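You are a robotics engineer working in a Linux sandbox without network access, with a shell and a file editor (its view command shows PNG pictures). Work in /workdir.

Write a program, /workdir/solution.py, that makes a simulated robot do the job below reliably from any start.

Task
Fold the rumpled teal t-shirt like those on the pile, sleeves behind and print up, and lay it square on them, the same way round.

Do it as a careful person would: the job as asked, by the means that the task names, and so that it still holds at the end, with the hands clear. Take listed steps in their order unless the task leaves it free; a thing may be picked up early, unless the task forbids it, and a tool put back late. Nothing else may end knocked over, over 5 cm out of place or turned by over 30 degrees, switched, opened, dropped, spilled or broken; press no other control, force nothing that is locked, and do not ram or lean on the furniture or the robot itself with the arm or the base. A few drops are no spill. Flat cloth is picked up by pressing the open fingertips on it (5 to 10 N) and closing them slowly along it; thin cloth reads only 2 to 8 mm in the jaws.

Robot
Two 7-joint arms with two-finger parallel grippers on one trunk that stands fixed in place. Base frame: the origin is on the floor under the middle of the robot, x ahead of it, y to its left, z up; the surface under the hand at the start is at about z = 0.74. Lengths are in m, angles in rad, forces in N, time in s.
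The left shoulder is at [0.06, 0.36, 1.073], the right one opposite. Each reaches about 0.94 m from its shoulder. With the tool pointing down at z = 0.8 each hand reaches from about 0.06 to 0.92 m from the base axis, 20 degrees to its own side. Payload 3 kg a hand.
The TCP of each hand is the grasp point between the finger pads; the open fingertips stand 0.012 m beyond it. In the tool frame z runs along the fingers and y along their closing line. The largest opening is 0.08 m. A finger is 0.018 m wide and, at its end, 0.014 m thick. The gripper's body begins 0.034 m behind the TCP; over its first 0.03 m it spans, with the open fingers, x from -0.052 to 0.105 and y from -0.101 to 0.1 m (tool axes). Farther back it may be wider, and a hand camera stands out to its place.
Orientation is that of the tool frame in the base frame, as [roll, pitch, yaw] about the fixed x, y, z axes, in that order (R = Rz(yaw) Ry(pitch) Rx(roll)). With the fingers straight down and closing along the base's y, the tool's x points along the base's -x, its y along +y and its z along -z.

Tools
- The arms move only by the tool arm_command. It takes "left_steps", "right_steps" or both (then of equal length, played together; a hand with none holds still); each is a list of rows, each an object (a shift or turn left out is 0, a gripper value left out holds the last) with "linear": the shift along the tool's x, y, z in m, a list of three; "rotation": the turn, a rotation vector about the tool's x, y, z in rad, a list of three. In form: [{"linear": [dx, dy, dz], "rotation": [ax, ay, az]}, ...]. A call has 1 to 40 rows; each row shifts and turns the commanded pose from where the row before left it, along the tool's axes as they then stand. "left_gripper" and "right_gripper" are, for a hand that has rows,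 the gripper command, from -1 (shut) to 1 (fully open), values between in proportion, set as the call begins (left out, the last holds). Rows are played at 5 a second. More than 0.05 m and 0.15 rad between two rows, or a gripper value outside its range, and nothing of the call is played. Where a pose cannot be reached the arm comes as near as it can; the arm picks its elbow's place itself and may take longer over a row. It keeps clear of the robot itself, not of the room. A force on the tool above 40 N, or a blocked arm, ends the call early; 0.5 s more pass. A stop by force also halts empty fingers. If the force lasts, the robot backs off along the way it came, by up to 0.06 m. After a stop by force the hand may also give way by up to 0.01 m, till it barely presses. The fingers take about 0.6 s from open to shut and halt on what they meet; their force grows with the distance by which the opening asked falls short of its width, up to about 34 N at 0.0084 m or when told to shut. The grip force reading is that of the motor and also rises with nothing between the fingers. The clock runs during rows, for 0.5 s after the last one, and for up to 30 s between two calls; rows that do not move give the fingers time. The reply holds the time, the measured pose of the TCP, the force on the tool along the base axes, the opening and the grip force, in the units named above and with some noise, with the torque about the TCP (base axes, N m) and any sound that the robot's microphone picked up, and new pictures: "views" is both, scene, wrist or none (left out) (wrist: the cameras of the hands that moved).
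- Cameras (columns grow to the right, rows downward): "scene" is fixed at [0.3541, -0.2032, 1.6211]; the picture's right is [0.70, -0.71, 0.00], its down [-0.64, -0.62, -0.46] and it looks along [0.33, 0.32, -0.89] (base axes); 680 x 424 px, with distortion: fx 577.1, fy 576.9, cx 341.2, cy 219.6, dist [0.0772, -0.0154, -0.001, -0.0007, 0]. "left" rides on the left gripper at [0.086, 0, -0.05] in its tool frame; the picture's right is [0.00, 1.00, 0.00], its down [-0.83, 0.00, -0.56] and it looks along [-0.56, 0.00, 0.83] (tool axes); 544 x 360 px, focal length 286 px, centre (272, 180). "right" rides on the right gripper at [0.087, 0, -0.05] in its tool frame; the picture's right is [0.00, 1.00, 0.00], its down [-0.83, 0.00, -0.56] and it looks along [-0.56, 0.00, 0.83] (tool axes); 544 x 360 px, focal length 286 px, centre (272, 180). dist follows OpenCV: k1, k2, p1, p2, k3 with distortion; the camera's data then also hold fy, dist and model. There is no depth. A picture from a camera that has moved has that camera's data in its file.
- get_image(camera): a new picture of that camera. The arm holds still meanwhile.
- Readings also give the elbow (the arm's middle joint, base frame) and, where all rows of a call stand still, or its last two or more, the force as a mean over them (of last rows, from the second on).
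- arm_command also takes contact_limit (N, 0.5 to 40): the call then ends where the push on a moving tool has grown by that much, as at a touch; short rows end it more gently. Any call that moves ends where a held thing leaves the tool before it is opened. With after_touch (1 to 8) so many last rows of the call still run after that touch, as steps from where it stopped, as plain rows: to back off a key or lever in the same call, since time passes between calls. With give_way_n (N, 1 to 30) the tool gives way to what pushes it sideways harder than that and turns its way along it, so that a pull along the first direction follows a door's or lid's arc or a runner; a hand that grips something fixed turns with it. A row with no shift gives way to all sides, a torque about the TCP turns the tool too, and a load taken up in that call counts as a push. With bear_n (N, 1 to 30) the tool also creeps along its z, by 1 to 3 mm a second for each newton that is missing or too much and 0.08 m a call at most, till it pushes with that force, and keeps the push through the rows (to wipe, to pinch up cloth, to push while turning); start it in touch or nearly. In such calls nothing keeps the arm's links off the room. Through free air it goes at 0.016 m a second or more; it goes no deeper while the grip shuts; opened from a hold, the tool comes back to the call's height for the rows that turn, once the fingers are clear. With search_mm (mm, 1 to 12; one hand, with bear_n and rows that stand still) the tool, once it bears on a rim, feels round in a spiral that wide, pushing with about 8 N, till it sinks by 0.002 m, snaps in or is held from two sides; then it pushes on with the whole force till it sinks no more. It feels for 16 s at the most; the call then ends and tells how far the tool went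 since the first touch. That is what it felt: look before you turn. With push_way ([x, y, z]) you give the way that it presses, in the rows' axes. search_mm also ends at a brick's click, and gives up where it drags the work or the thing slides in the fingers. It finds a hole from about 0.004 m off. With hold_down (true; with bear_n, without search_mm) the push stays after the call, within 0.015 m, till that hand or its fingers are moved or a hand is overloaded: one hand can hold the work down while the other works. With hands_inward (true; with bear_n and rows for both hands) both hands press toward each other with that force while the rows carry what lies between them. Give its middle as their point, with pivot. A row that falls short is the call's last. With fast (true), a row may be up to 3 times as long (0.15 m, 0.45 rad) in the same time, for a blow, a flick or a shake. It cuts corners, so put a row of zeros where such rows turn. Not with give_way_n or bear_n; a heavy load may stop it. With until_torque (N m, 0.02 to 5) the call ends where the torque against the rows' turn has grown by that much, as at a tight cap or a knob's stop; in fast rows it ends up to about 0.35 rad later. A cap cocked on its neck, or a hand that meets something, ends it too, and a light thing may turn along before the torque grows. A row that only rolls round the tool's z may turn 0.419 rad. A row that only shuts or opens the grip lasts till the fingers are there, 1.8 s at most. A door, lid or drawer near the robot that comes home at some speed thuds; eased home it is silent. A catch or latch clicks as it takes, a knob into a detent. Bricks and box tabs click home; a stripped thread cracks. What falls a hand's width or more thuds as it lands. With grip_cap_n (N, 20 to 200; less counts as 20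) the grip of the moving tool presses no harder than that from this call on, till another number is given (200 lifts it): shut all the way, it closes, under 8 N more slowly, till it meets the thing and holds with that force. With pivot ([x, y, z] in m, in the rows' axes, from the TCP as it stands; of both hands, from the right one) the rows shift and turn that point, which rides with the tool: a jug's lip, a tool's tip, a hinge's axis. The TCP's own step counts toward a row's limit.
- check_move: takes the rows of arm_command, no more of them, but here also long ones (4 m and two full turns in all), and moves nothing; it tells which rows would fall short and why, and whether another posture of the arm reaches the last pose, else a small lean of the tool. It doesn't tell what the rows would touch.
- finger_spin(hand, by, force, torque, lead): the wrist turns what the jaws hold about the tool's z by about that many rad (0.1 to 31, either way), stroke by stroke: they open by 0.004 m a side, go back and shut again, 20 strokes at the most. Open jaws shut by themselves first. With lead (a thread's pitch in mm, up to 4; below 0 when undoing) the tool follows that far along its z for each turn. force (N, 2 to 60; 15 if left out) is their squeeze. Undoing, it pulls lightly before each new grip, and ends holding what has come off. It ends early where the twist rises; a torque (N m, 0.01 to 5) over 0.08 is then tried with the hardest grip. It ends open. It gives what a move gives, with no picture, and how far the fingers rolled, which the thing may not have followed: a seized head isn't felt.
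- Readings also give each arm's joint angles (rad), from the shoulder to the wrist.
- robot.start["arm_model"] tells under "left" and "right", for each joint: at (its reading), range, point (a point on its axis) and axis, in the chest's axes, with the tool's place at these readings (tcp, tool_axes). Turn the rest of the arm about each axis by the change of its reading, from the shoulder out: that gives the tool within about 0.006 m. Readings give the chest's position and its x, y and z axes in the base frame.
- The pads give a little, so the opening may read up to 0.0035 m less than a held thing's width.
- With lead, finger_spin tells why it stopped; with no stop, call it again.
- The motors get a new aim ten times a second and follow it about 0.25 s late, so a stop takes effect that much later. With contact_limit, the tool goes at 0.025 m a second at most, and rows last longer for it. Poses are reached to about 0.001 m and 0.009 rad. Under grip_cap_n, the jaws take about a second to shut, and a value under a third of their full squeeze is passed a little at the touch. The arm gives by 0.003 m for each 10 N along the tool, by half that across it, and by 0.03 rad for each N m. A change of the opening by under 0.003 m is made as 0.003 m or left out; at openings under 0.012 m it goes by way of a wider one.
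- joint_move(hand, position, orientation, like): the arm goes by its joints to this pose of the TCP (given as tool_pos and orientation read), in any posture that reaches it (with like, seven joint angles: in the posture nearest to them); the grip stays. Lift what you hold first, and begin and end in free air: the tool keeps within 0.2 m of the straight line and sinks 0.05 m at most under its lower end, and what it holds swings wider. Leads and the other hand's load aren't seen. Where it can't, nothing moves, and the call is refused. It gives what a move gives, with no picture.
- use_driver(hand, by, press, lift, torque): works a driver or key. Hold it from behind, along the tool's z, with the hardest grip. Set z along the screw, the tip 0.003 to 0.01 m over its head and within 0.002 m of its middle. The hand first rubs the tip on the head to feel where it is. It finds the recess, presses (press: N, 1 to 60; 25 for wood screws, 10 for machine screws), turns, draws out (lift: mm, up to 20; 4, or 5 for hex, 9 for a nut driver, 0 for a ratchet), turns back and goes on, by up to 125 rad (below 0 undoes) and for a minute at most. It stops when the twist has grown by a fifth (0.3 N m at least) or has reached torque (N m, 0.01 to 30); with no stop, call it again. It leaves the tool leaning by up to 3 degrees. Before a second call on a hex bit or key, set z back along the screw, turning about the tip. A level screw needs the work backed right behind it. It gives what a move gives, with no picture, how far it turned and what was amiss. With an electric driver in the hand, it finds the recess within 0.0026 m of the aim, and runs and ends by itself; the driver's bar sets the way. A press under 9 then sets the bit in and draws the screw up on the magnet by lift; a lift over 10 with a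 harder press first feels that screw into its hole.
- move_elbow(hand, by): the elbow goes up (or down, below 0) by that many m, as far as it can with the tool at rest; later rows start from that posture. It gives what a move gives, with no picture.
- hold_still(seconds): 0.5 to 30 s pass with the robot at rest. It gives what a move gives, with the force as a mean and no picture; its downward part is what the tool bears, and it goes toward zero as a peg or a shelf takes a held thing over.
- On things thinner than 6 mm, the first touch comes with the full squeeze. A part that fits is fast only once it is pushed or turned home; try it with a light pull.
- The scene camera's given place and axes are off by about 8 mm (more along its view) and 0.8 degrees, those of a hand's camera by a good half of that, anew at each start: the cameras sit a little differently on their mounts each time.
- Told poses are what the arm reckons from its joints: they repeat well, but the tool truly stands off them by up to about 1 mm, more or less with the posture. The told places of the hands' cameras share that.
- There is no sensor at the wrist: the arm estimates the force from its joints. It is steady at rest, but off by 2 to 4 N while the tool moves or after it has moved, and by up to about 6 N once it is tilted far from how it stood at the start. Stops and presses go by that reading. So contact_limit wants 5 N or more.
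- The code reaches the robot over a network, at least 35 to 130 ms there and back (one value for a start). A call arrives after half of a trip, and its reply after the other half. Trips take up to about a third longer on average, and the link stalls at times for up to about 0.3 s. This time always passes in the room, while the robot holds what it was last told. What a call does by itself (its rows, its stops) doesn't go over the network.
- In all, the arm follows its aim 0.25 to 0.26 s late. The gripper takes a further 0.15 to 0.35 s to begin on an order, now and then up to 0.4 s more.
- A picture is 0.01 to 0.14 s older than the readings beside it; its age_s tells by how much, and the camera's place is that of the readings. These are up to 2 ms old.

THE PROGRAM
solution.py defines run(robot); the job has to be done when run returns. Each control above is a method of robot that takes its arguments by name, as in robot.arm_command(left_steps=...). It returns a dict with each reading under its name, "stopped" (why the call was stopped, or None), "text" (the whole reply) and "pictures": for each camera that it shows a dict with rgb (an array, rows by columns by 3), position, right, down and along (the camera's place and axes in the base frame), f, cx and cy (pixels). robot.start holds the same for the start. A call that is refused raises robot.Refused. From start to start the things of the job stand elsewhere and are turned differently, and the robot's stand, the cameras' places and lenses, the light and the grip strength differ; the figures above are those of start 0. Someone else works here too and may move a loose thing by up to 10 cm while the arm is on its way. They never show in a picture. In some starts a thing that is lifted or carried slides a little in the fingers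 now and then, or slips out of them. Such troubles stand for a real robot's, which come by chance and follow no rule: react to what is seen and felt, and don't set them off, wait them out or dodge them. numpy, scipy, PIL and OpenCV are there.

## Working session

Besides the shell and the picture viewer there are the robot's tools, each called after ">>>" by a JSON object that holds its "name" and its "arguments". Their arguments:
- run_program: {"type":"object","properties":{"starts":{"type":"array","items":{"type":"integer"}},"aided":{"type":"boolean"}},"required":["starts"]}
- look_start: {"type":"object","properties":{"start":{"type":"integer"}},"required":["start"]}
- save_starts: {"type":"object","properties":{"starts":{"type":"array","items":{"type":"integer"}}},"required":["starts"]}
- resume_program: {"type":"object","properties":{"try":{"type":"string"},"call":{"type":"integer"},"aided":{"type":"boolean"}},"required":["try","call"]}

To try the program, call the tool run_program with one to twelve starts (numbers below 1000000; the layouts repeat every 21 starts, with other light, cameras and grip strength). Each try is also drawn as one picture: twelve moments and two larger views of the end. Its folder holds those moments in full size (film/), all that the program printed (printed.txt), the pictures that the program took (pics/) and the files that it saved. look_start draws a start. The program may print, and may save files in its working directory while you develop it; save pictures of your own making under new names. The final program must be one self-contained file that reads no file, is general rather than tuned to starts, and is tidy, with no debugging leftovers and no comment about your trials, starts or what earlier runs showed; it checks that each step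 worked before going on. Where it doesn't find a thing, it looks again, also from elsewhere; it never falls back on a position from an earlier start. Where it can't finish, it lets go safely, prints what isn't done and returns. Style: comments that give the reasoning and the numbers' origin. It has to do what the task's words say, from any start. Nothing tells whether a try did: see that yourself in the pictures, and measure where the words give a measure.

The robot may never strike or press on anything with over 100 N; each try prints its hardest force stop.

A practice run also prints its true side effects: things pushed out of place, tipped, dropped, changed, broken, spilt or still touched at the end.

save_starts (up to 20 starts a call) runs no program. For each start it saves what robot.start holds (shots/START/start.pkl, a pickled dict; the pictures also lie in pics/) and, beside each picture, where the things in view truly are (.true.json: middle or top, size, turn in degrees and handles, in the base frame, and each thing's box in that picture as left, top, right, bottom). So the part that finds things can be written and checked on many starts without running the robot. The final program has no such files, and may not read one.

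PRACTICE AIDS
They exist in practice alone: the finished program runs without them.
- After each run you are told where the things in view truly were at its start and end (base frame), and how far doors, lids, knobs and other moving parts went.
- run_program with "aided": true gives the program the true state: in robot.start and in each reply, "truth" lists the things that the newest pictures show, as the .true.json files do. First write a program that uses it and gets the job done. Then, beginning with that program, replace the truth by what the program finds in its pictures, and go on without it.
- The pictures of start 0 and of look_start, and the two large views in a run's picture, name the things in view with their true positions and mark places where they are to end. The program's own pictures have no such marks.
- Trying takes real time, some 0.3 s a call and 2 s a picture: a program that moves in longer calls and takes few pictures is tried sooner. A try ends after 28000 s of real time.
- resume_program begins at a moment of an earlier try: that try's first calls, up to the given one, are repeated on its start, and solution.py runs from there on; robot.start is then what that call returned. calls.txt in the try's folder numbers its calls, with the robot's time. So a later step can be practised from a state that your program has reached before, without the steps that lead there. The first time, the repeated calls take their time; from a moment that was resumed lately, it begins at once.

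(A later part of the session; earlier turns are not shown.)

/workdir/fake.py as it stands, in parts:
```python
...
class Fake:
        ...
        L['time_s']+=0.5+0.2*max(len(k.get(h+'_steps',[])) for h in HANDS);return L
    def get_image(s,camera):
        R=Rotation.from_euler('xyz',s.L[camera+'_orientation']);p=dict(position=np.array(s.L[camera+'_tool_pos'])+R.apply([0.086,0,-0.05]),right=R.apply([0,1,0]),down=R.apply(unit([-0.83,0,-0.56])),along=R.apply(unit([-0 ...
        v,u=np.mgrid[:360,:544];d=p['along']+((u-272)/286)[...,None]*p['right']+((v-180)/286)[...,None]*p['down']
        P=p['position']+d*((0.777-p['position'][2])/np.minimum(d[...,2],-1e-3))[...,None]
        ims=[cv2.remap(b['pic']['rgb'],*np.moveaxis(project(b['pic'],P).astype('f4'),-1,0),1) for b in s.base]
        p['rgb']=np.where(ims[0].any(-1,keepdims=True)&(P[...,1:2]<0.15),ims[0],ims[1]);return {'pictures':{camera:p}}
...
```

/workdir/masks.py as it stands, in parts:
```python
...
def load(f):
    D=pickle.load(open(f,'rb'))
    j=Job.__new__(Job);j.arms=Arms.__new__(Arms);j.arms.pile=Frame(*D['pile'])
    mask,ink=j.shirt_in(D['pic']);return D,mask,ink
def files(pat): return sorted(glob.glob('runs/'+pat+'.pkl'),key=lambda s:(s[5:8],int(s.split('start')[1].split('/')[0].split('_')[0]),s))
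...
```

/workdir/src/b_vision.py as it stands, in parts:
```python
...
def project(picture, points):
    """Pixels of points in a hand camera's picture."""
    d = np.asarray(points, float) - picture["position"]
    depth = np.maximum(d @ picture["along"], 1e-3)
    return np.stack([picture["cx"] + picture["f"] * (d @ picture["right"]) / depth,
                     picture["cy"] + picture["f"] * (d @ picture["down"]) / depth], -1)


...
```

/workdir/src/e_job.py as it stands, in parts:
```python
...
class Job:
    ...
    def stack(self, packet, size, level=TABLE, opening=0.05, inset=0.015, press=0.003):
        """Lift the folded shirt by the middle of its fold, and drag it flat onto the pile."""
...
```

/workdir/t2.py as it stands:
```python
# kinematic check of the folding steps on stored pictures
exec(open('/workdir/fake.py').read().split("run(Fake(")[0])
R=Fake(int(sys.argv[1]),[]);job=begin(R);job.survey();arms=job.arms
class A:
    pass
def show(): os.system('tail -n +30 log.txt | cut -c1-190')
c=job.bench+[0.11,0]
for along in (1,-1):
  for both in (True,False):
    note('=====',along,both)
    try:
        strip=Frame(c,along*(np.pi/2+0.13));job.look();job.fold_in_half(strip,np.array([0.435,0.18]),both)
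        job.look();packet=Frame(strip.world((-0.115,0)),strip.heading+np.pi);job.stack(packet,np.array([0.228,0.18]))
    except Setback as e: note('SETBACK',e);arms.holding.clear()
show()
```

```bash
cd /workdir; sed -i "s/    def get_image(s,camera):/    def get_image(s,camera):\n        if camera=='scene': return {}/" fake.py; python3 t2.py 0 | head -70; for s in 4 16 8 13; do echo $s; python3 t2.py $s | grep "SETBACK\|====="; done
```

```text
41 t=61.7 pinch/pinch R [0.585 0.065 0.756] w50.0 g0 fz0  r0
42 t=62.6 pinch/set_jaws R [0.585 0.065 0.756] w13.0 g0 fz0  r0
43 t=63.5 pinch/set_jaws R [0.585 0.065 0.756] w3.0 g0 fz0  r0
   pose [ 0.13 -0.   -0.  ]
44 t=66.4 stack R [ 0.607 -0.104  1.043] w3.0 g0 fz0  r0
hanging 0.003
45 t=69.1 stack R [ 0.811 -0.345  1.035] w3.0 g0 fz0  r0
47 t=73.8 stack R [ 0.55  -0.312  0.81 ] w3.0 g0 fz0  r0
48 t=74.7 release/set_jaws R [ 0.55  -0.312  0.81 ] w50.0 g0 fz0  r0
49 t=75.6 stack/release R [ 0.55  -0.312  0.88 ] w50.0 g0 fz0  r0
===== 1 False
50 t=78.7 look L [0.544 0.081 1.184] w80.0 g0 fz0 R [ 0.644 -0.424  1.073] w80.0 g0 fz0  r0
53 t=80.4 fold_in_half R [ 0.42 -0.56  1.06] w80.0 g0 fz0  r0
54 t=83.7 pinch/pinch L [0.56  0.257 0.753] w36.0 g0 fz0  r0
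55 t=84.6 pinch/set_jaws L [0.56  0.257 0.753] w13.0 g0 fz0  r0
56 t=85.5 pinch/set_jaws L [0.56  0.257 0.753] w3.0 g0 fz0  r0
   pose [ 0.13  0.   -0.  ]
57 t=89.8 fold_in_half/fold L [ 0.608 -0.111  0.776] w3.0 g0 fz0  r0
58 t=90.7 release/set_jaws L [ 0.608 -0.111  0.776] w30.0 g0 fz0  r0
59 t=91.6 fold_in_half/release L [ 0.608 -0.111  0.846] w30.0 g0 fz0  r0
60 t=92.7 fold_in_half L [0.608 0.009 0.896] w30.0 g0 fz0  r0
61 t=94.6 look L [0.544 0.081 1.184] w80.0 g0 fz0 R [ 0.644 -0.424  1.073] w80.0 g0 fz0  r0
64 t=97.5 stack L [0.42 0.56 1.06] w80.0 g0 fz0  r0
65 t=101.6 pinch/pinch R [0.585 0.065 0.755] w50.0 g0 fz0  r0
66 t=102.5 pinch/set_jaws R [0.585 0.065 0.755] w13.0 g0 fz0  r0
67 t=103.4 pinch/set_jaws R [0.585 0.065 0.755] w3.0 g0 fz0  r0
   pose [ 0.13 -0.   -0.  ]
68 t=106.3 stack R [ 0.607 -0.104  1.043] w3.0 g0 fz0  r0
hanging 0.003
69 t=109.0 stack R [ 0.811 -0.345  1.035] w3.0 g0 fz0  r0
71 t=113.7 stack R [ 0.55  -0.312  0.81 ] w3.0 g0 fz0  r0
72 t=114.6 release/set_jaws R [ 0.55  -0.312  0.81 ] w50.0 g0 fz0  r0
73 t=115.5 stack/release R [ 0.55  -0.312  0.88 ] w50.0 g0 fz0  r0
===== -1 True
74 t=118.6 look L [0.544 0.081 1.184] w80.0 g0 fz0 R [ 0.644 -0.424  1.073] w80.0 g0 fz0  r0
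77 t=124.1 fold_in_half L [0.628 0.042 0.896] w80.0 g0 fz0 R [ 0.493 -0.222  0.896] w80.0 g0 fz0  r0
78 t=126.4 pinch/pinch L [ 0.628 -0.098  0.756] w36.0 g0 fz0 R [ 0.493 -0.082  0.756] w36.0 g0 fz0  r0
79 t=127.3 pinch/set_jaws L [ 0.628 -0.098  0.756] w13.0 g0 fz0 R [ 0.493 -0.082  0.756] w13.0 g0 fz0  r0
80 t=128.2 pinch/set_jaws L [ 0.628 -0.098  0.756] w3.0 g0 fz0 R [ 0.493 -0.082  0.756] w3.0 g0 fz0  r0
   pose [-3.072 -0.299 -0.021] [0.07  0.299 0.021]
81 t=134.1 fold_in_half/fold L [0.675 0.259 0.776] w3.0 g0 fz0 R [0.54  0.277 0.776] w3.0 g0 fz0  r0
82 t=135.0 release/set_jaws L [0.675 0.259 0.776] w30.0 g0 fz0 R [0.54  0.277 0.776] w30.0 g0 fz0  r0
83 t=135.9 fold_in_half/release L [0.675 0.259 0.846] w30.0 g0 fz0 R [0.54  0.277 0.846] w30.0 g0 fz0  r0
84 t=137.0 fold_in_half L [0.675 0.379 0.896] w30.0 g0 fz0 R [0.54  0.157 0.896] w30.0 g0 fz0  r0
85 t=142.5 look L [0.544 0.081 1.184] w80.0 g0 fz0 R [ 0.644 -0.424  1.073] w80.0 g0 fz0  r0
88 t=145.4 stack L [0.42 0.56 1.06] w80.0 g0 fz0  r0
89 t=151.9 pinch/pinch R [0.585 0.097 0.756] w50.0 g0 fz0  r0
90 t=152.8 pinch/set_jaws R [0.585 0.097 0.756] w13.0 g0 fz0  r0
91 t=153.7 pinch/set_jaws R [0.585 0.097 0.756] w3.0 g0 fz0  r0
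   pose [ 3.012 -0.    -0.   ]
92 t=156.6 stack R [0.607 0.266 1.043] w3.0 g0 fz0  r0
hanging 0.003
93 t=161.5 stack R [ 0.811 -0.345  1.035] w3.0 g0 fz0  r0
95 t=166.2 stack R [ 0.55  -0.312  0.81 ] w3.0 g0 fz0  r0
96 t=167.1 release/set_jaws R [ 0.55  -0.312  0.81 ] w50.0 g0 fz0  r0
97 t=168.0 stack/release R [ 0.55  -0.312  0.88 ] w50.0 g0 fz0  r0
===== -1 False
98 t=171.1 look L [0.544 0.081 1.184] w80.0 g0 fz0 R [ 0.644 -0.424  1.073] w80.0 g0 fz0  r0
101 t=172.8 fold_in_half R [ 0.42 -0.56  1.06] w80.0 g0 fz0  r0
102 t=176.1 pinch/pinch L [ 0.56  -0.095  0.753] w36.0 g0 fz0  r0
103 t=177.0 pinch/set_jaws L [ 0.56  -0.095  0.753] w13.0 g0 fz0  r0
104 t=177.9 pinch/set_jaws L [ 0.56  -0.095  0.753] w3.0 g0 fz0  r0
   pose [-0.13 -0.   -0.  ]
105 t=182.2 fold_in_half/fold L [0.608 0.273 0.776] w3.0 g0 fz0  r0
106 t=183.1 release/set_jaws L [0.608 0.273 0.776] w30.0 g0 fz0  r0
107 t=184.0 fold_in_half/release L [0.608 0.273 0.846] w30.0 g0 fz0  r0
108 t=185.1 fold_in_half L [0.608 0.393 0.896] w30.0 g0 fz0  r0
109 t=187.6 look L [0.544 0.081 1.184] w80.0 g0 fz0 R [ 0.644 -0.424  1.073] w80.0 g0 fz0  r0
112 t=190.5 stack L [0.42 0.56 1.06] w80.0 g0 fz0  r0
113 t=197.0 pinch/pinch R [0.585 0.097 0.756] w50.0 g0 fz0  r0
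4
===== -1 True
===== -1 False
16
===== 1 False
===== -1 True
===== -1 False
8
===== 1 False
===== -1 True
===== -1 False
13
===== 1 False
===== -1 True
===== -1 False
```

>>> {"name": "run_program", "arguments": {"starts": [2,10,12,6,17,18,0,9,3,7,11,1], "aided": true}}

```text
start 2: the program ran to its end; ended at 302 s after 124 calls; force stops 0; side effects: crew tee is still touched; picture: runs/012_start2/film.png
truly, at the start (base frame, m): teal t-shirt middle [0.665, -0.011, 0.768], its own corners (two of the hem, then the upper outer ends) [[0.6, -0.014, 0.742], [0.655, -0.088, 0.742], [0.692, -0.104, 0.741], [0.597, 0.053, 0.741]], the middle of its top edge [0.767, 0.001, 0.742], 20% lying open; folded teal t-shirt middle [0.662, -0.359, 0.771], turned -98.0 degrees; folded teal t-shirt middle [0.672, -0.363, 0.75], turned -101.0 degrees
truly, at the end (base frame, m): teal t-shirt middle [0.584, 0.007, 0.746], its own corners (two of the hem, then the upper outer ends) [[0.55, 0.245, 0.746], [0.713, 0.198, 0.741], [0.754, -0.094, 0.741], [0.593, -0.061, 0.749]], the middle of its top edge [0.53, -0.186, 0.742], 70% lying open; folded teal t-shirt middle [0.672, -0.363, 0.75], turned -101.0 degrees; folded teal t-shirt middle [0.662, -0.359, 0.771], turned -98.0 degrees

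start 10: the program ran to its end; ended at 333 s after 132 calls; force stops 0; side effects: crew tee is still touched; picture: runs/012_start10/film.png
truly, at the start (base frame, m): teal t-shirt middle [0.576, -0.038, 0.768], its own corners (two of the hem, then the upper outer ends) [[0.511, -0.044, 0.742], [0.57, -0.115, 0.742], [0.608, -0.129, 0.741], [0.505, 0.023, 0.741]], the middle of its top edge [0.677, -0.02, 0.742], 21% lying open; folded teal t-shirt middle [0.618, -0.418, 0.771], turned -90.0 degrees; folded teal t-shirt middle [0.628, -0.415, 0.75], turned -92.0 degrees
truly, at the end (base frame, m): teal t-shirt middle [0.508, 0.073, 0.747], its own corners (two of the hem, then the upper outer ends) [[0.584, 0.108, 0.754], [0.444, 0.295, 0.766], [0.688, 0.213, 0.747], [0.424, -0.197, 0.743]], the middle of its top edge [0.631, -0.038, 0.751], 66% lying open; folded teal t-shirt middle [0.628, -0.415, 0.75], turned -92.0 degrees; folded teal t-shirt middle [0.618, -0.418, 0.771], turned -90.0 degrees

start 12: the program ran to its end; ended at 344 s after 138 calls; force stops 0; side effects: none; picture: runs/012_start12/film.png
truly, at the start (base frame, m): teal t-shirt middle [0.543, 0.0, 0.768], its own corners (two of the hem, then the upper outer ends) [[0.483, 0.026, 0.742], [0.499, -0.064, 0.742], [0.526, -0.095, 0.741], [0.51, 0.087, 0.741]], the middle of its top edge [0.639, -0.034, 0.742], 20% lying open; folded teal t-shirt middle [0.552, -0.331, 0.771], turned -90.0 degrees; folded teal t-shirt middle [0.562, -0.327, 0.75], turned -92.0 degrees
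truly, at the end (base frame, m): teal t-shirt middle [0.551, -0.329, 0.799], its own corners (two of the hem, then the upper outer ends) [[0.617, -0.271, 0.784], [0.609, -0.36, 0.786], [0.594, -0.325, 0.798], [0.604, -0.217, 0.75]], the middle of its top edge [0.644, -0.332, 0.799], 25% lying open; folded teal t-shirt middle [0.552, -0.331, 0.771], turned -90.0 degrees; folded teal t-shirt middle [0.562, -0.327, 0.75], turned -92.0 degrees

start 6: the program ran to its end; ended at 355 s after 134 calls; force stops 0; side effects: crew tee is still touched; picture: runs/012_start6/film.png
truly, at the start (base frame, m): teal t-shirt middle [0.517, 0.002, 0.768], its own corners (two of the hem, then the upper outer ends) [[0.458, 0.031, 0.742], [0.47, -0.06, 0.742], [0.495, -0.092, 0.741], [0.489, 0.091, 0.741]], the middle of its top edge [0.611, -0.037, 0.742], 21% lying open; folded teal t-shirt middle [0.516, -0.425, 0.771], turned -108.0 degrees; folded teal t-shirt middle [0.525, -0.424, 0.75], turned -110.0 degrees
truly, at the end (base frame, m): teal t-shirt middle [0.478, 0.064, 0.747], its own corners (two of the hem, then the upper outer ends) [[0.543, 0.106, 0.742], [0.388, 0.318, 0.75], [0.672, 0.19, 0.747], [0.378, -0.195, 0.764]], the middle of its top edge [0.589, -0.055, 0.742], 66% lying open; folded teal t-shirt middle [0.525, -0.424, 0.75], turned -110.0 degrees; folded teal t-shirt middle [0.516, -0.425, 0.771], turned -108.0 degrees

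start 17: the program ran to its end; ended at 313 s after 116 calls; force stops 0; side effects: crew tee is still touched; picture: runs/012_start17/film.png
truly, at the start (base frame, m): teal t-shirt middle [0.57, -0.16, 0.768], its own corners (two of the hem, then the upper outer ends) [[0.505, -0.151, 0.742], [0.545, -0.233, 0.742], [0.579, -0.256, 0.741], [0.515, -0.084, 0.741]], the middle of its top edge [0.672, -0.167, 0.742], 21% lying open; folded teal t-shirt middle [0.595, -0.428, 0.771], turned -74.0 degrees; folded teal t-shirt middle [0.605, -0.416, 0.75], turned -77.0 degrees
truly, at the end (base frame, m): teal t-shirt middle [0.485, 0.033, 0.746], its own corners (two of the hem, then the upper outer ends) [[0.379, 0.258, 0.751], [0.606, 0.245, 0.742], [0.682, -0.074, 0.741], [0.501, -0.052, 0.745]], the middle of its top edge [0.455, -0.164, 0.742], 75% lying open; folded teal t-shirt middle [0.605, -0.416, 0.75], turned -77.0 degrees; folded teal t-shirt middle [0.595, -0.428, 0.771], turned -74.0 degrees

start 18: the program ran to its end; ended at 313 s after 114 calls; force stops 0; side effects: crew tee is still touched; picture: runs/012_start18/film.png
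truly, at the start (base frame, m): teal t-shirt middle [0.679, -0.076, 0.768], its own corners (two of the hem, then the upper outer ends) [[0.62, -0.047, 0.742], [0.633, -0.138, 0.742], [0.658, -0.17, 0.741], [0.65, 0.013, 0.741]], the middle of its top edge [0.774, -0.114, 0.742], 20% lying open; folded teal t-shirt middle [0.598, -0.38, 0.771], turned -84.0 degrees; folded teal t-shirt middle [0.61, -0.371, 0.75], turned -86.0 degrees
truly, at the end (base frame, m): teal t-shirt middle [0.556, 0.116, 0.755], its own corners (two of the hem, then the upper outer ends) [[0.557, 0.012, 0.751], [0.484, -0.03, 0.755], [0.585, 0.117, 0.742], [0.687, 0.138, 0.761]], the middle of its top edge [0.616, 0.217, 0.744], 44% lying open; folded teal t-shirt middle [0.61, -0.371, 0.75], turned -86.0 degrees; folded teal t-shirt middle [0.598, -0.38, 0.771], turned -84.0 degrees

start 0: the program ran to its end; ended at 266 s after 110 calls; force stops 0; side effects: none; picture: runs/012_start0/film.png
truly, at the start (base frame, m): teal t-shirt middle [0.685, -0.023, 0.768], its own corners (two of the hem, then the upper outer ends) [[0.62, -0.014, 0.742], [0.66, -0.096, 0.742], [0.694, -0.119, 0.741], [0.63, 0.053, 0.741]], the middle of its top edge [0.786, -0.03, 0.742], 20% lying open; folded teal t-shirt middle [0.669, -0.326, 0.771], turned -98.0 degrees; folded teal t-shirt middle [0.679, -0.33, 0.75], turned -100.0 degrees
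truly, at the end (base frame, m): teal t-shirt middle [0.692, -0.326, 0.799], its own corners (two of the hem, then the upper outer ends) [[0.782, -0.302, 0.791], [0.735, -0.379, 0.786], [0.741, -0.31, 0.796], [0.8, -0.235, 0.759]], the middle of its top edge [0.787, -0.336, 0.772], 27% lying open; folded teal t-shirt middle [0.669, -0.326, 0.771], turned -98.0 degrees; folded teal t-shirt middle [0.679, -0.33, 0.75], turned -100.0 degrees

start 9: the program ran to its end; ended at 383 s after 153 calls; force stops 0; side effects: none; picture: runs/012_start9/film.png
truly, at the start (base frame, m): teal t-shirt middle [0.644, -0.048, 0.768], its own corners (two of the hem, then the upper outer ends) [[0.588, -0.014, 0.742], [0.594, -0.106, 0.742], [0.617, -0.14, 0.741], [0.622, 0.043, 0.741]], the middle of its top edge [0.736, -0.093, 0.742], 21% lying open; folded teal t-shirt middle [0.677, -0.333, 0.771], turned -85.0 degrees; folded teal t-shirt middle [0.689, -0.326, 0.75], turned -88.0 degrees
truly, at the end (base frame, m): teal t-shirt middle [0.661, -0.337, 0.802], its own corners (two of the hem, then the upper outer ends) [[0.783, -0.26, 0.791], [0.782, -0.388, 0.783], [0.634, -0.295, 0.815], [0.612, -0.309, 0.802]], the middle of its top edge [0.768, -0.326, 0.817], 23% lying open; folded teal t-shirt middle [0.677, -0.333, 0.771], turned -85.0 degrees; folded teal t-shirt middle [0.689, -0.326, 0.75], turned -88.0 degrees

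start 3: the program ran to its end; ended at 312 s after 120 calls; force stops 0; side effects: crew tee is still touched; picture: runs/012_start3/film.png
truly, at the start (base frame, m): teal t-shirt middle [0.582, 0.087, 0.768], its own corners (two of the hem, then the upper outer ends) [[0.517, 0.097, 0.742], [0.556, 0.014, 0.742], [0.59, -0.009, 0.741], [0.528, 0.163, 0.741]], the middle of its top edge [0.683, 0.079, 0.742], 20% lying open; folded teal t-shirt middle [0.531, -0.257, 0.771], turned -95.0 degrees; folded teal t-shirt middle [0.541, -0.259, 0.75], turned -98.0 degrees
truly, at the end (base frame, m): teal t-shirt middle [0.503, 0.096, 0.747], its own corners (two of the hem, then the upper outer ends) [[0.5, 0.332, 0.752], [0.638, 0.295, 0.742], [0.683, -0.028, 0.741], [0.5, 0.039, 0.752]], the middle of its top edge [0.446, -0.095, 0.742], 67% lying open; folded teal t-shirt middle [0.541, -0.259, 0.75], turned -98.0 degrees; folded teal t-shirt middle [0.531, -0.257, 0.771], turned -95.0 degrees

start 7: the program ran to its end; ended at 353 s after 144 calls; force stops 0; side effects: none; picture: runs/012_start7/film.png
truly, at the start (base frame, m): teal t-shirt middle [0.584, -0.029, 0.768], its own corners (two of the hem, then the upper outer ends) [[0.534, 0.013, 0.742], [0.524, -0.078, 0.742], [0.54, -0.115, 0.741], [0.578, 0.064, 0.741]], the middle of its top edge [0.666, -0.089, 0.742], 21% lying open; folded teal t-shirt middle [0.634, -0.34, 0.771], turned -120.0 degrees; folded teal t-shirt middle [0.643, -0.337, 0.75], turned -122.0 degrees
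truly, at the end (base frame, m): teal t-shirt middle [0.624, -0.339, 0.802], its own corners (two of the hem, then the upper outer ends) [[0.716, -0.347, 0.799], [0.708, -0.451, 0.774], [0.604, -0.311, 0.801], [0.587, -0.367, 0.8]], the middle of its top edge [0.675, -0.387, 0.814], 22% lying open; folded teal t-shirt middle [0.634, -0.34, 0.771], turned -120.0 degrees; folded teal t-shirt middle [0.643, -0.337, 0.75], turned -122.0 degrees

start 11: the program ran to its end; ended at 303 s after 122 calls; force stops 0; side effects: crew tee is still touched; picture: runs/012_start11/film.png
truly, at the start (base frame, m): teal t-shirt middle [0.622, -0.077, 0.768], its own corners (two of the hem, then the upper outer ends) [[0.557, -0.065, 0.742], [0.594, -0.149, 0.742], [0.627, -0.173, 0.741], [0.57, 0.001, 0.741]], the middle of its top edge [0.723, -0.088, 0.742], 20% lying open; folded teal t-shirt middle [0.624, -0.315, 0.771], turned -115.0 degrees; folded teal t-shirt middle [0.633, -0.31, 0.75], turned -117.0 degrees
truly, at the end (base frame, m): teal t-shirt middle [0.536, 0.078, 0.747], its own corners (two of the hem, then the upper outer ends) [[0.525, 0.309, 0.749], [0.674, 0.262, 0.743], [0.707, -0.031, 0.742], [0.555, 0.006, 0.755]], the middle of its top edge [0.472, -0.116, 0.742], 67% lying open; folded teal t-shirt middle [0.624, -0.315, 0.771], turned -115.0 degrees; folded teal t-shirt middle [0.633, -0.31, 0.75], turned -117.0 degrees

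start 1: the program ran to its end; ended at 305 s after 118 calls; force stops 0; side effects: crew tee is still touched; picture: runs/012_start1/film.png
truly, at the start (base frame, m): teal t-shirt middle [0.66, -0.145, 0.768], its own corners (two of the hem, then the upper outer ends) [[0.599, -0.121, 0.742], [0.619, -0.211, 0.742], [0.649, -0.239, 0.743], [0.624, -0.059, 0.741]], the middle of its top edge [0.757, -0.175, 0.742], 20% lying open; folded teal t-shirt middle [0.561, -0.347, 0.771], turned -80.0 degrees; folded teal t-shirt middle [0.572, -0.335, 0.75], turned -83.0 degrees
truly, at the end (base frame, m): teal t-shirt middle [0.531, 0.038, 0.746], its own corners (two of the hem, then the upper outer ends) [[0.496, 0.264, 0.745], [0.626, 0.236, 0.742], [0.686, -0.055, 0.742], [0.549, -0.038, 0.749]], the middle of its top edge [0.489, -0.148, 0.745], 75% lying open; folded teal t-shirt middle [0.572, -0.335, 0.75], turned -83.0 degrees; folded teal t-shirt middle [0.561, -0.347, 0.771], turned -80.0 degrees
```

```bash
cd /workdir; python3 seq.py 012 0.62 '*spread_l,*halve_l' 0 1 2 3 6 7
```

```text
(no output)
```

View /workdir/m.png

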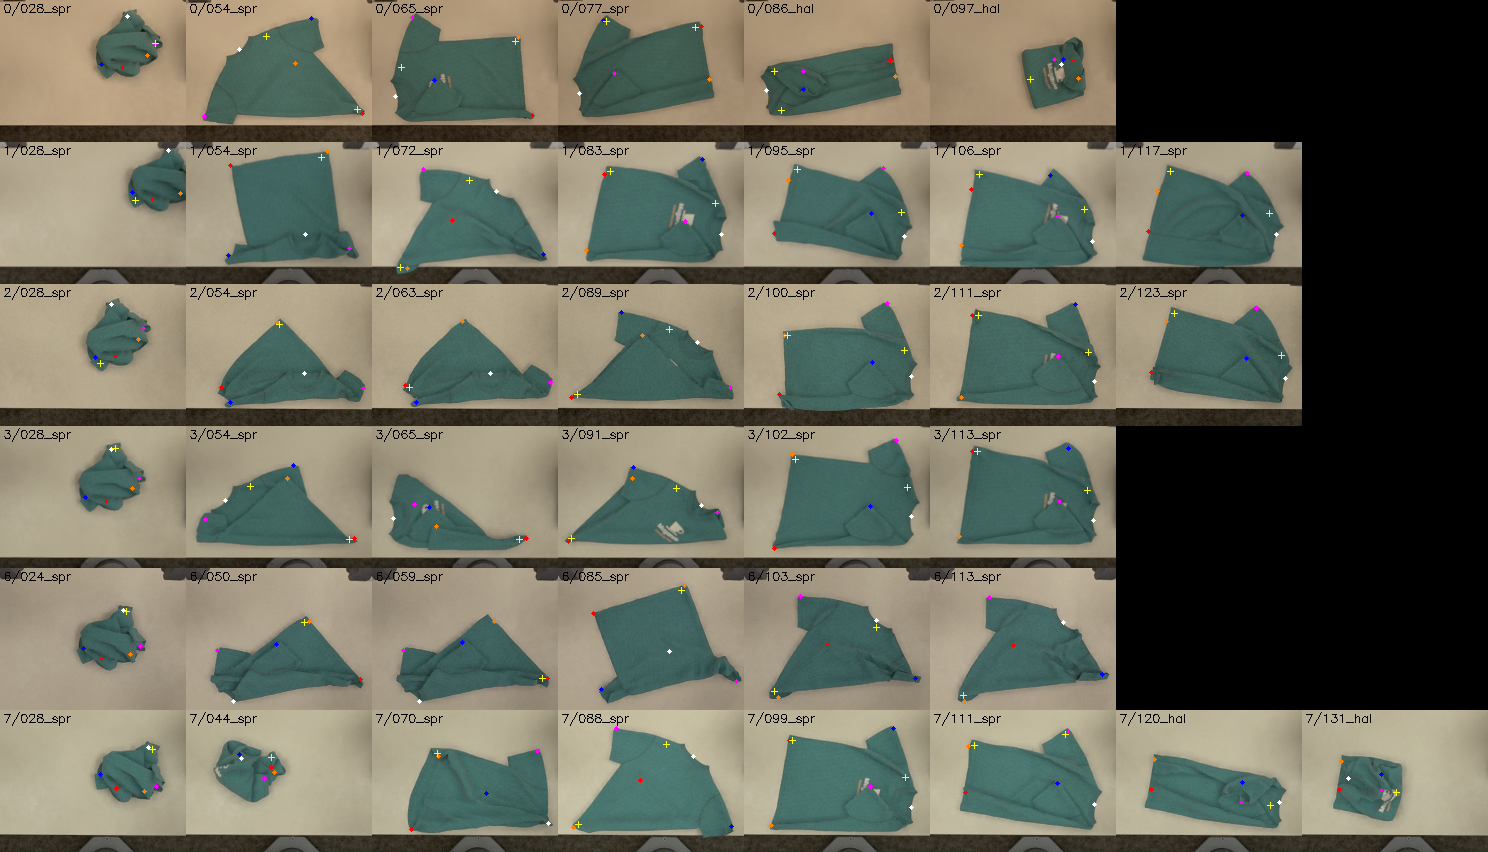

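```bash
cd /workdir; for s in 0 1 2 3 6 7 9 10 11 12 17 18; do echo "== $s"; grep -h "^fit\|^near\|SETB\|^strip\|^packet\|^top\|hanging\|Error" runs/012_start$s/log.txt | sed 's/^fit //; s/True/T/g; s/False/F/g' | cut -c1-70 | tr '\n' ';'; echo; done
```

```text
== 0
None F F 0.0 0.0278;shaken T F 0.0 0.1018;turned T T 0.001 0.1102;tucked T T 0.0 0.105;near [-0.098 -0.079] 0.0048;strip [0.433 0.177] 0.9216 0.0;packet [0.198 0.188] 0.8597 0.0033;hanging 0.0042;top 0 [(array([0.011, 0.002]), np.float64(0.076911662724374))];
== 1
None F F 0.0 0.0271;shaken F F 0.0 0.1079;shaken T F 0.0 0.0923;turned T T 0.0034 0.1174;tucked T T 0.0 0.095;near [-0.089 -0.059] 0.0068;turned T F 0.002 0.1124;turned T T 0.0 0.1099;    if s.t>s.cap and not s.job.arms.holding and 'spread' in [f.name fo;RuntimeError: cap;
== 2
None F F 0.0 0.0285;shaken F F 0.0 0.0707;SETBACK the fingers missed the cloth;None F F 0.0 0.0744;shaken T F 0.0002 0.0858;turned T T 0.0 0.1104;turned T T 0.0005 0.1157;tucked T T 0.0 0.1027;near [-0.108 -0.062] 0.0085;    if s.t>s.cap and not s.job.arms.holding and 'spread' in [f.name fo;RuntimeError: cap;
== 3
None F F 0.0 0.0284;shaken T F 0.0 0.0767;turned F F 0.0012 0.0526;shaken T F 0.0 0.0718;turned T T 0.0 0.1206;turned T T 0.0012 0.1197;    if s.t>s.cap and not s.job.arms.holding and 'spread' in [f.name fo;RuntimeError: cap;
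== 6
None F F 0.0 0.0278;shaken F F 0.0 0.0715;SETBACK the fingers missed the cloth;None F F 0.0 0.0725;shaken F F 0.0 0.1006;shaken T F 0.0 0.091;SETBACK the fingers missed the cloth;None F F 0.0 0.0905;    if s.t>s.cap and not s.job.arms.holding and 'spread' in [f.name fo;RuntimeError: cap;
== 7
None F F 0.0 0.0293;SETBACK the shirt is not in sight;None F F 0.0002 0.0279;shaken F F 0.0 0.1013;shaken T F 0.0 0.1108;turned T T 0.0012 0.1226;tucked T T 0.0 0.1027;near [-0.074 -0.068] 0.004;strip [0.443 0.184] 0.895 0.0;packet [0.209 0.192] 0.8274 0.0;hanging 0.0062;top 0 [];
== 9
None F F 0.0 0.0292;SETBACK the cloth slipped from the right hand;None F F 0.0003 0.0529;SETBACK the fingers missed the cloth;None F F 0.0003 0.053;shaken F F 0.003 0.0804;shaken T F 0.0 0.098;turned T T 0.0011 0.1143;tucked T T 0.0 0.1051;near [-0.089 -0.07 ] 0.0027;strip [0.445 0.189] 0.9151 0.0;packet [0.213 0.196] 0.8764 0.0025;hanging 0.0078;top 0 [];
== 10
None F F 0.0 0.027;SETBACK the shirt is not in sight;None F F 0.0 0.0227;SETBACK stopped in row 4 (left hand): the held thing left the tool; th;None F F 0.0 0.0227;shaken T F 0.0 0.0708;turned F F 0.0 0.0543;shaken F F 0.0002 0.0593;    if s.t>s.cap and not s.job.arms.holding and 'spread' in [f.name fo;RuntimeError: cap;
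== 11
None F F 0.0 0.0289;SETBACK the cloth slipped from the left hand;None F F 0.0 0.0296;shaken F F 0.0 0.0655;shaken T F 0.0 0.0957;turned T F 0.0011 0.0974;turned T F 0.0 0.1085;turned T T 0.001 0.113;    if s.t>s.cap and not s.job.arms.holding and 'spread' in [f.name fo;RuntimeError: cap;
== 12
None F F 0.0 0.0288;SETBACK the fingers missed the cloth;None F F 0.0 0.0281;shaken T F 0.0007 0.0926;turned T F 0.0 0.1116;turned T T 0.0022 0.1133;tucked T T 0.0 0.0975;near [-0.072 -0.07 ] 0.003;strip [0.438 0.184] 0.8976 0.0;packet [0.236 0.183] 0.874 0.003;hanging 0.005;top 0 [];
== 17
None F F 0.0 0.028;shaken F F 0.0 0.0638;shaken F F 0.0 0.1057;shaken T F 0.004 0.0974;turned T F 0.0 0.1058;turned T F 0.0021 0.1192;    if s.t>s.cap and not s.job.arms.holding and 'spread' in [f.name fo;RuntimeError: cap;
== 18
None F F 0.0 0.0289;shaken T F 0.0031 0.0817;turned T T 0.0 0.1078;turned T T 0.001 0.1126;tucked T F 0.0 0.0869;turned T F 0.0011 0.1005;turned T F 0.0 0.0923;    if s.t>s.cap and not s.job.arms.holding and 'spread' in [f.name fo;RuntimeError: cap;
```

```bash
cd /workdir; python3 seq.py 012 0.62 '*spread_l,*halve_l' 9 10 11 12 17 18; cp m.png m1.png; python3 - <<'EOF'
exec(open('/workdir/masks.py').read())
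ims=[]
for st in (0,7,9,12):
    fs=files('012_start%d/*halve_l'%st)[-2:]+files('012_start%d/*top_vie*'%st)
    for f in fs:
        D=pickle.load(open(f,'rb'));T=[t for t in D['truth'] if t['name']=='teal t-shirt'][0];c=T['centre'];r=0.0008;n=170;m=310 if f==fs[0] else 170
        z=0.795 if 'top' in f else 0.75
        X,Y=np.meshgrid(c[0]-r*np.arange(-n,n),c[1]-r*np.arange(-m,m),indexing='ij')
        uv=project(D['pic'],np.stack([X,Y,np.full_like(X,z)],-1)).astype('f4')
        im=cv2.remap(D['pic']['rgb'],uv[...,0],uv[...,1],cv2.INTER_CUBIC)[...,::-1];im=np.ascontiguousarray((255*(im/255.)**0.65).astype('u1'))
        for q in D['marks']: cv2.drawMarker(im,(int(m+(c[1]-q[1])/r),int(n+(c[0]-q[0])/r)),(0,255,255),cv2.MARKER_CROSS,7)
        ims.append(im)
cv2.imwrite('m.png',np.vstack([np.hstack(ims[i:i+3]) for i in range(0,12,3)]))
EOF
```

```text
(no output)
```

View /workdir/m1.png

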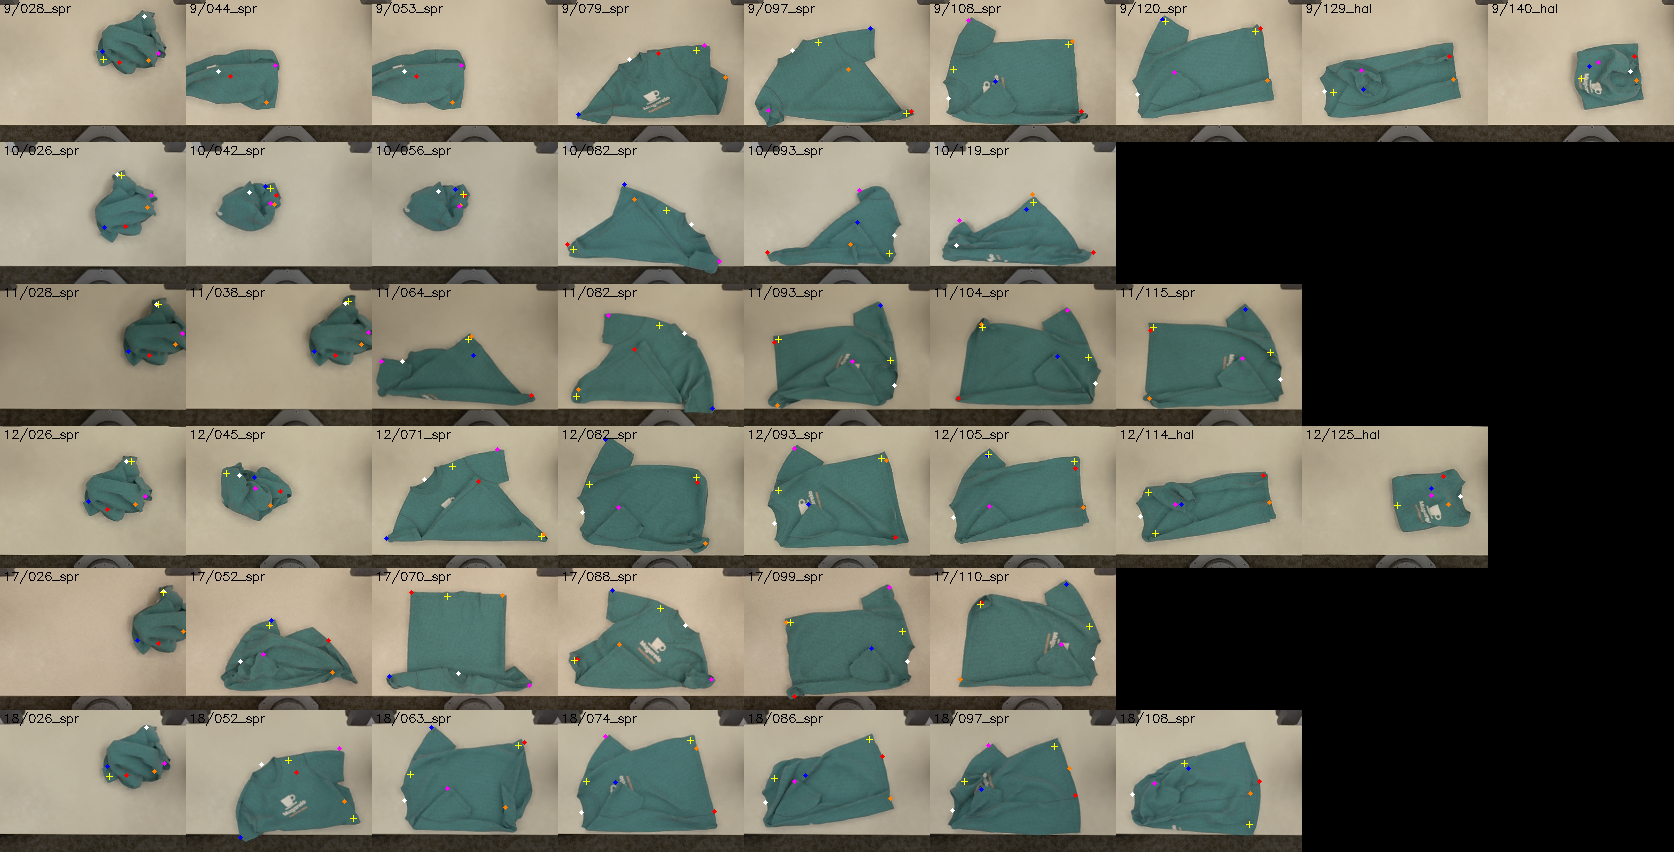

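View /workdir/m.png

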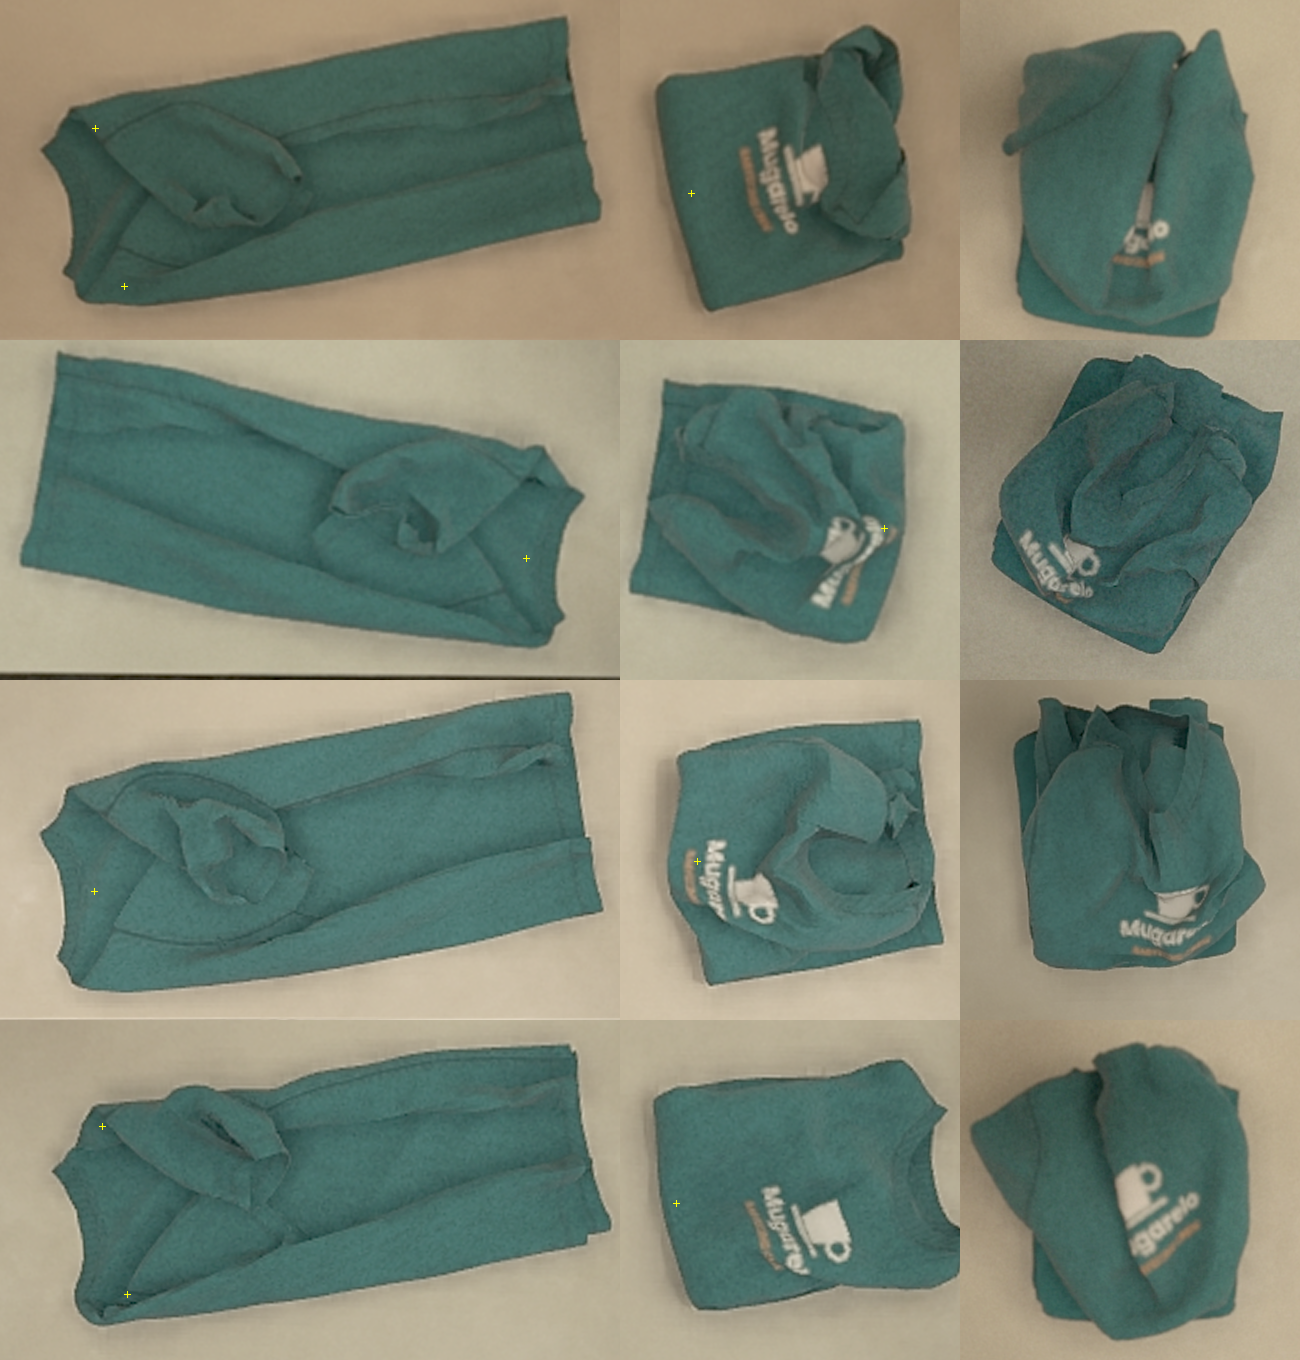

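```bash
cd /workdir; grep -A32 "^near" runs/012_start0/log.txt | cut -c1-200; grep -A14 "^strip" runs/012_start12/log.txt | cut -c1-200; grep -A16 "^strip" runs/011_start3/log.txt | cut -c1-200; ls runs/012_start0/film runs/012_start0/pics | head -60
```

```text
near [-0.098 -0.079] 0.0048
78 t=188.2 pinch/pinch L [0.768 0.222 0.755] w29.4 g0 fz6 R [ 0.747 -0.064  0.755] w30.1 g0 fz7  r10
79 t=189.8 pinch/set_jaws L [0.768 0.222 0.755] w12.2 g0 fz6 R [ 0.747 -0.064  0.755] w11.8 g1 fz5  r13
80 t=195.5 pinch/set_jaws L [0.768 0.222 0.755] w3.5 g5 fz7 R [ 0.747 -0.064  0.755] w3.2 g5 fz6  r44
   pose [-1.641  0.001 -0.   ] [ 1.51   0.006 -0.   ]
81 t=199.3 fold_far_side/fold L [0.533 0.18  0.768] w3.2 g4 fz-0 R [ 0.647 -0.082  0.768] w2.9 g4 fz-1  r30
82 t=205.1 release/set_jaws L [0.534 0.18  0.768] w30.1 g0 fz-2 R [ 0.647 -0.082  0.768] w29.8 g0 fz-1  r39
83 t=206.1 fold_far_side/release L [0.534 0.181 0.837] w30.4 g0 fz0 R [ 0.647 -0.082  0.838] w29.8 g0 fz-1  r7
84 t=209.5 halve/look L [0.541 0.081 1.184] w80.0 g0 fz-2 R [ 0.663 -0.426  1.073] w80.0 g0 fz-2  r7
strip [0.433 0.177] 0.9216 0.0
87 t=214.4 halve/fold_in_half L [0.611 0.422 0.896] w80.0 g0 fz-1 R [0.476 0.117 0.895] w80.0 g0 fz0  r4
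88 t=217.4 pinch/pinch L [0.612 0.283 0.759] w35.5 g0 fz9 R [0.479 0.259 0.758] w36.5 g0 fz4  r14
89 t=219.3 pinch/set_jaws L [0.612 0.282 0.759] w13.1 g3 fz8 R [0.479 0.259 0.758] w13.1 g1 fz3  r23
90 t=225.1 pinch/set_jaws L [0.612 0.282 0.759] w6.1 g8 fz8 R [0.479 0.258 0.758] w5.1 g10 fz3  r59
   pose [ 0.186 -0.483 -0.094] [0.188 0.303 0.052]
91 t=231.1 fold_in_half/fold L [ 0.677 -0.069  0.776] w3.2 g34 fz2 R [ 0.546 -0.092  0.774] w5.1 g9 fz0  r71
92 t=233.2 release/set_jaws L [ 0.677 -0.067  0.775] w30.1 g0 fz1 R [ 0.546 -0.092  0.774] w30.1 g0 fz-0  r28
93 t=234.9 fold_in_half/release L [ 0.677 -0.067  0.845] w30.1 g0 fz0 R [ 0.546 -0.091  0.844] w30.1 g0 fz-1  r17
94 t=236.0 halve/fold_in_half L [0.677 0.053 0.895] w30.1 g0 fz-2 R [ 0.546 -0.212  0.893] w30.1 g0 fz-1  r3
95 t=239.1 halve/look L [0.541 0.081 1.184] w80.0 g0 fz-2 R [ 0.662 -0.427  1.074] w79.7 g0 fz-3  r3
packet [0.198 0.188] 0.8597 0.0033
98 t=242.6 _run_code/stack L [0.418 0.56  1.061] w80.0 g0 fz-1  r3
99 t=246.7 pinch/pinch R [0.584 0.058 0.758] w49.6 g0 fz4  r13
100 t=248.2 pinch/set_jaws R [0.584 0.058 0.758] w13.1 g2 fz4  r19
101 t=250.2 pinch/set_jaws R [0.583 0.058 0.757] w4.2 g34 fz4  r20
   pose [ 0.241  0.007 -0.002]
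102 t=252.9 _run_code/stack R [ 0.62  -0.084  1.013] w4.2 g34 fz-2  r30
hanging 0.0042
103 t=255.8 _run_code/stack R [ 0.816 -0.345  1.006] w4.2 g34 fz-2  r26
105 t=260.2 _run_code/stack R [ 0.583 -0.318  0.811] w4.2 g34 fz-0  r51
106 t=261.9 release/set_jaws R [ 0.583 -0.318  0.811] w50.2 g0 fz-1  r16
107 t=262.9 stack/release R [ 0.583 -0.318  0.881] w50.2 g0 fz-2  r9
108 t=266.1 _run_code/top_view L [0.419 0.561 1.061] w80.0 g0 fz-0 R [ 0.663 -0.326  1.074] w80.0 g0 fz-2  r4
strip [0.438 0.184] 0.8976 0.0
115 t=286.6 halve/fold_in_half L [0.541 0.407 0.896] w79.7 g0 fz-1 R [0.4   0.106 0.894] w79.9 g0 fz1  r3
116 t=289.1 pinch/pinch L [0.542 0.269 0.759] w36.2 g0 fz10 R [0.404 0.247 0.759] w36.0 g1 fz8  r10
117 t=292.0 pinch/set_jaws L [0.543 0.268 0.759] w13.0 g1 fz10 R [0.405 0.247 0.759] w3.1 g24 fz9  r25
118 t=297.8 pinch/set_jaws L [0.543 0.268 0.759] w1.9 g34 fz11 R [0.404 0.248 0.759] w4.1 g4 fz9  r49
   pose [ 0.15  -0.491 -0.077] [0.142 0.199 0.033]
119 t=302.9 fold_in_half/fold L [ 0.595 -0.092  0.774] w1.9 g34 fz1 R [ 0.459 -0.113  0.778] w3.8 g4 fz2  r41
120 t=304.3 release/set_jaws L [ 0.595 -0.092  0.773] w30.0 g0 fz0 R [ 0.46  -0.113  0.778] w30.0 g0 fz2  r12
121 t=305.4 fold_in_half/release L [ 0.595 -0.092  0.844] w30.0 g0 fz0 R [ 0.46  -0.113  0.848] w30.0 g0 fz0  r8
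122 t=306.9 halve/fold_in_half L [0.595 0.027 0.893] w30.0 g0 fz-0 R [ 0.46  -0.233  0.898] w30.0 g0 fz1  r10
123 t=309.7 halve/look L [0.521 0.073 1.192] w79.9 g0 fz2 R [ 0.546 -0.431  1.074] w79.9 g0 fz-0  r2
packet [0.236 0.183] 0.874 0.003
126 t=313.3 _run_code/stack L [0.419 0.559 1.059] w79.9 g0 fz1  r3
127 t=317.5 pinch/pinch R [0.496 0.066 0.756] w35.8 g0 fz10  r10
128 t=318.7 pinch/set_jaws R [0.497 0.065 0.756] w13.7 g3 fz9  r10
strip [0.442 0.168] 0.9343 0
123 t=343.4 _run_code/half L [0.517 0.093 0.894] w80.0 g0 fz1 R [ 0.392 -0.18   0.895] w80.0 g0 fz2  r7
124 t=346.0 pinch/pinch L [ 0.519 -0.048  0.757] w30.4 g0 fz6 R [ 0.39  -0.04   0.757] w30.0 g0 fz12  r14
125 t=348.4 pinch/set_jaws L [ 0.519 -0.047  0.757] w11.7 g3 fz8 R [ 0.39  -0.038  0.757] w10.1 g2 fz10  r30
126 t=354.2 pinch/set_jaws L [ 0.519 -0.047  0.757] w2.3 g18 fz7 R [ 0.39  -0.038  0.757] w4.7 g11 fz8  r78
   pose [-2.982 -0.198 -0.033] [-0.053  0.298 -0.01 ]
127 t=361.4 half/fold L [0.541 0.339 0.777] w2.3 g16 fz1 R [0.41  0.345 0.774] w4.3 g9 fz2  r108
128 t=363.1 release/set_jaws L [0.541 0.34  0.777] w30.0 g0 fz2 R [0.409 0.345 0.775] w30.0 g0 fz3  r26
129 t=364.2 half/release L [0.542 0.34  0.846] w30.0 g0 fz0 R [0.409 0.345 0.844] w30.4 g0 fz-0  r14
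130 t=365.6 _run_code/half L [0.542 0.46  0.896] w30.0 g0 fz0 R [0.41  0.225 0.893] w30.4 g0 fz3  r12
131 t=371.8 half/look L [0.529 0.141 1.193] w80.0 g0 fz-1 R [ 0.521 -0.357  1.075] w80.0 g0 fz2  r7
packet [0.229 0.172] 0.9011 0
runs/012_start0/film:
00_0s.png
01_17s.png
02_41s.png
03_55s.png
04_74s.png
05_96s.png
06_115s.png
07_143s.png
08_177s.png
09_199s.png
10_247s.png
11_266s.png

runs/012_start0/pics:
000_left.json
000_left.png
000_right.json
000_right.png
000_scene.json
000_scene.png
002_left.json
002_left.png
003_right.json
003_right.png
007_right.json
007_right.png
010_right.json
010_right.png
012_right.json
012_right.png
014_right.json
014_right.png
017_right.json
017_right.png
019_right.json
019_right.png
023_left.json
023_left.png
025_left.json
025_left.png
028_left.json
028_left.png
030_left.json
030_left.png
033_right.json
033_right.png
034_left.json
034_left.png
044_right.json
044_right.png
055_left.json
055_left.png
070_right.json
070_right.png
071_left.json
071_left.png
084_right.json
084_right.png
085_left.json
```

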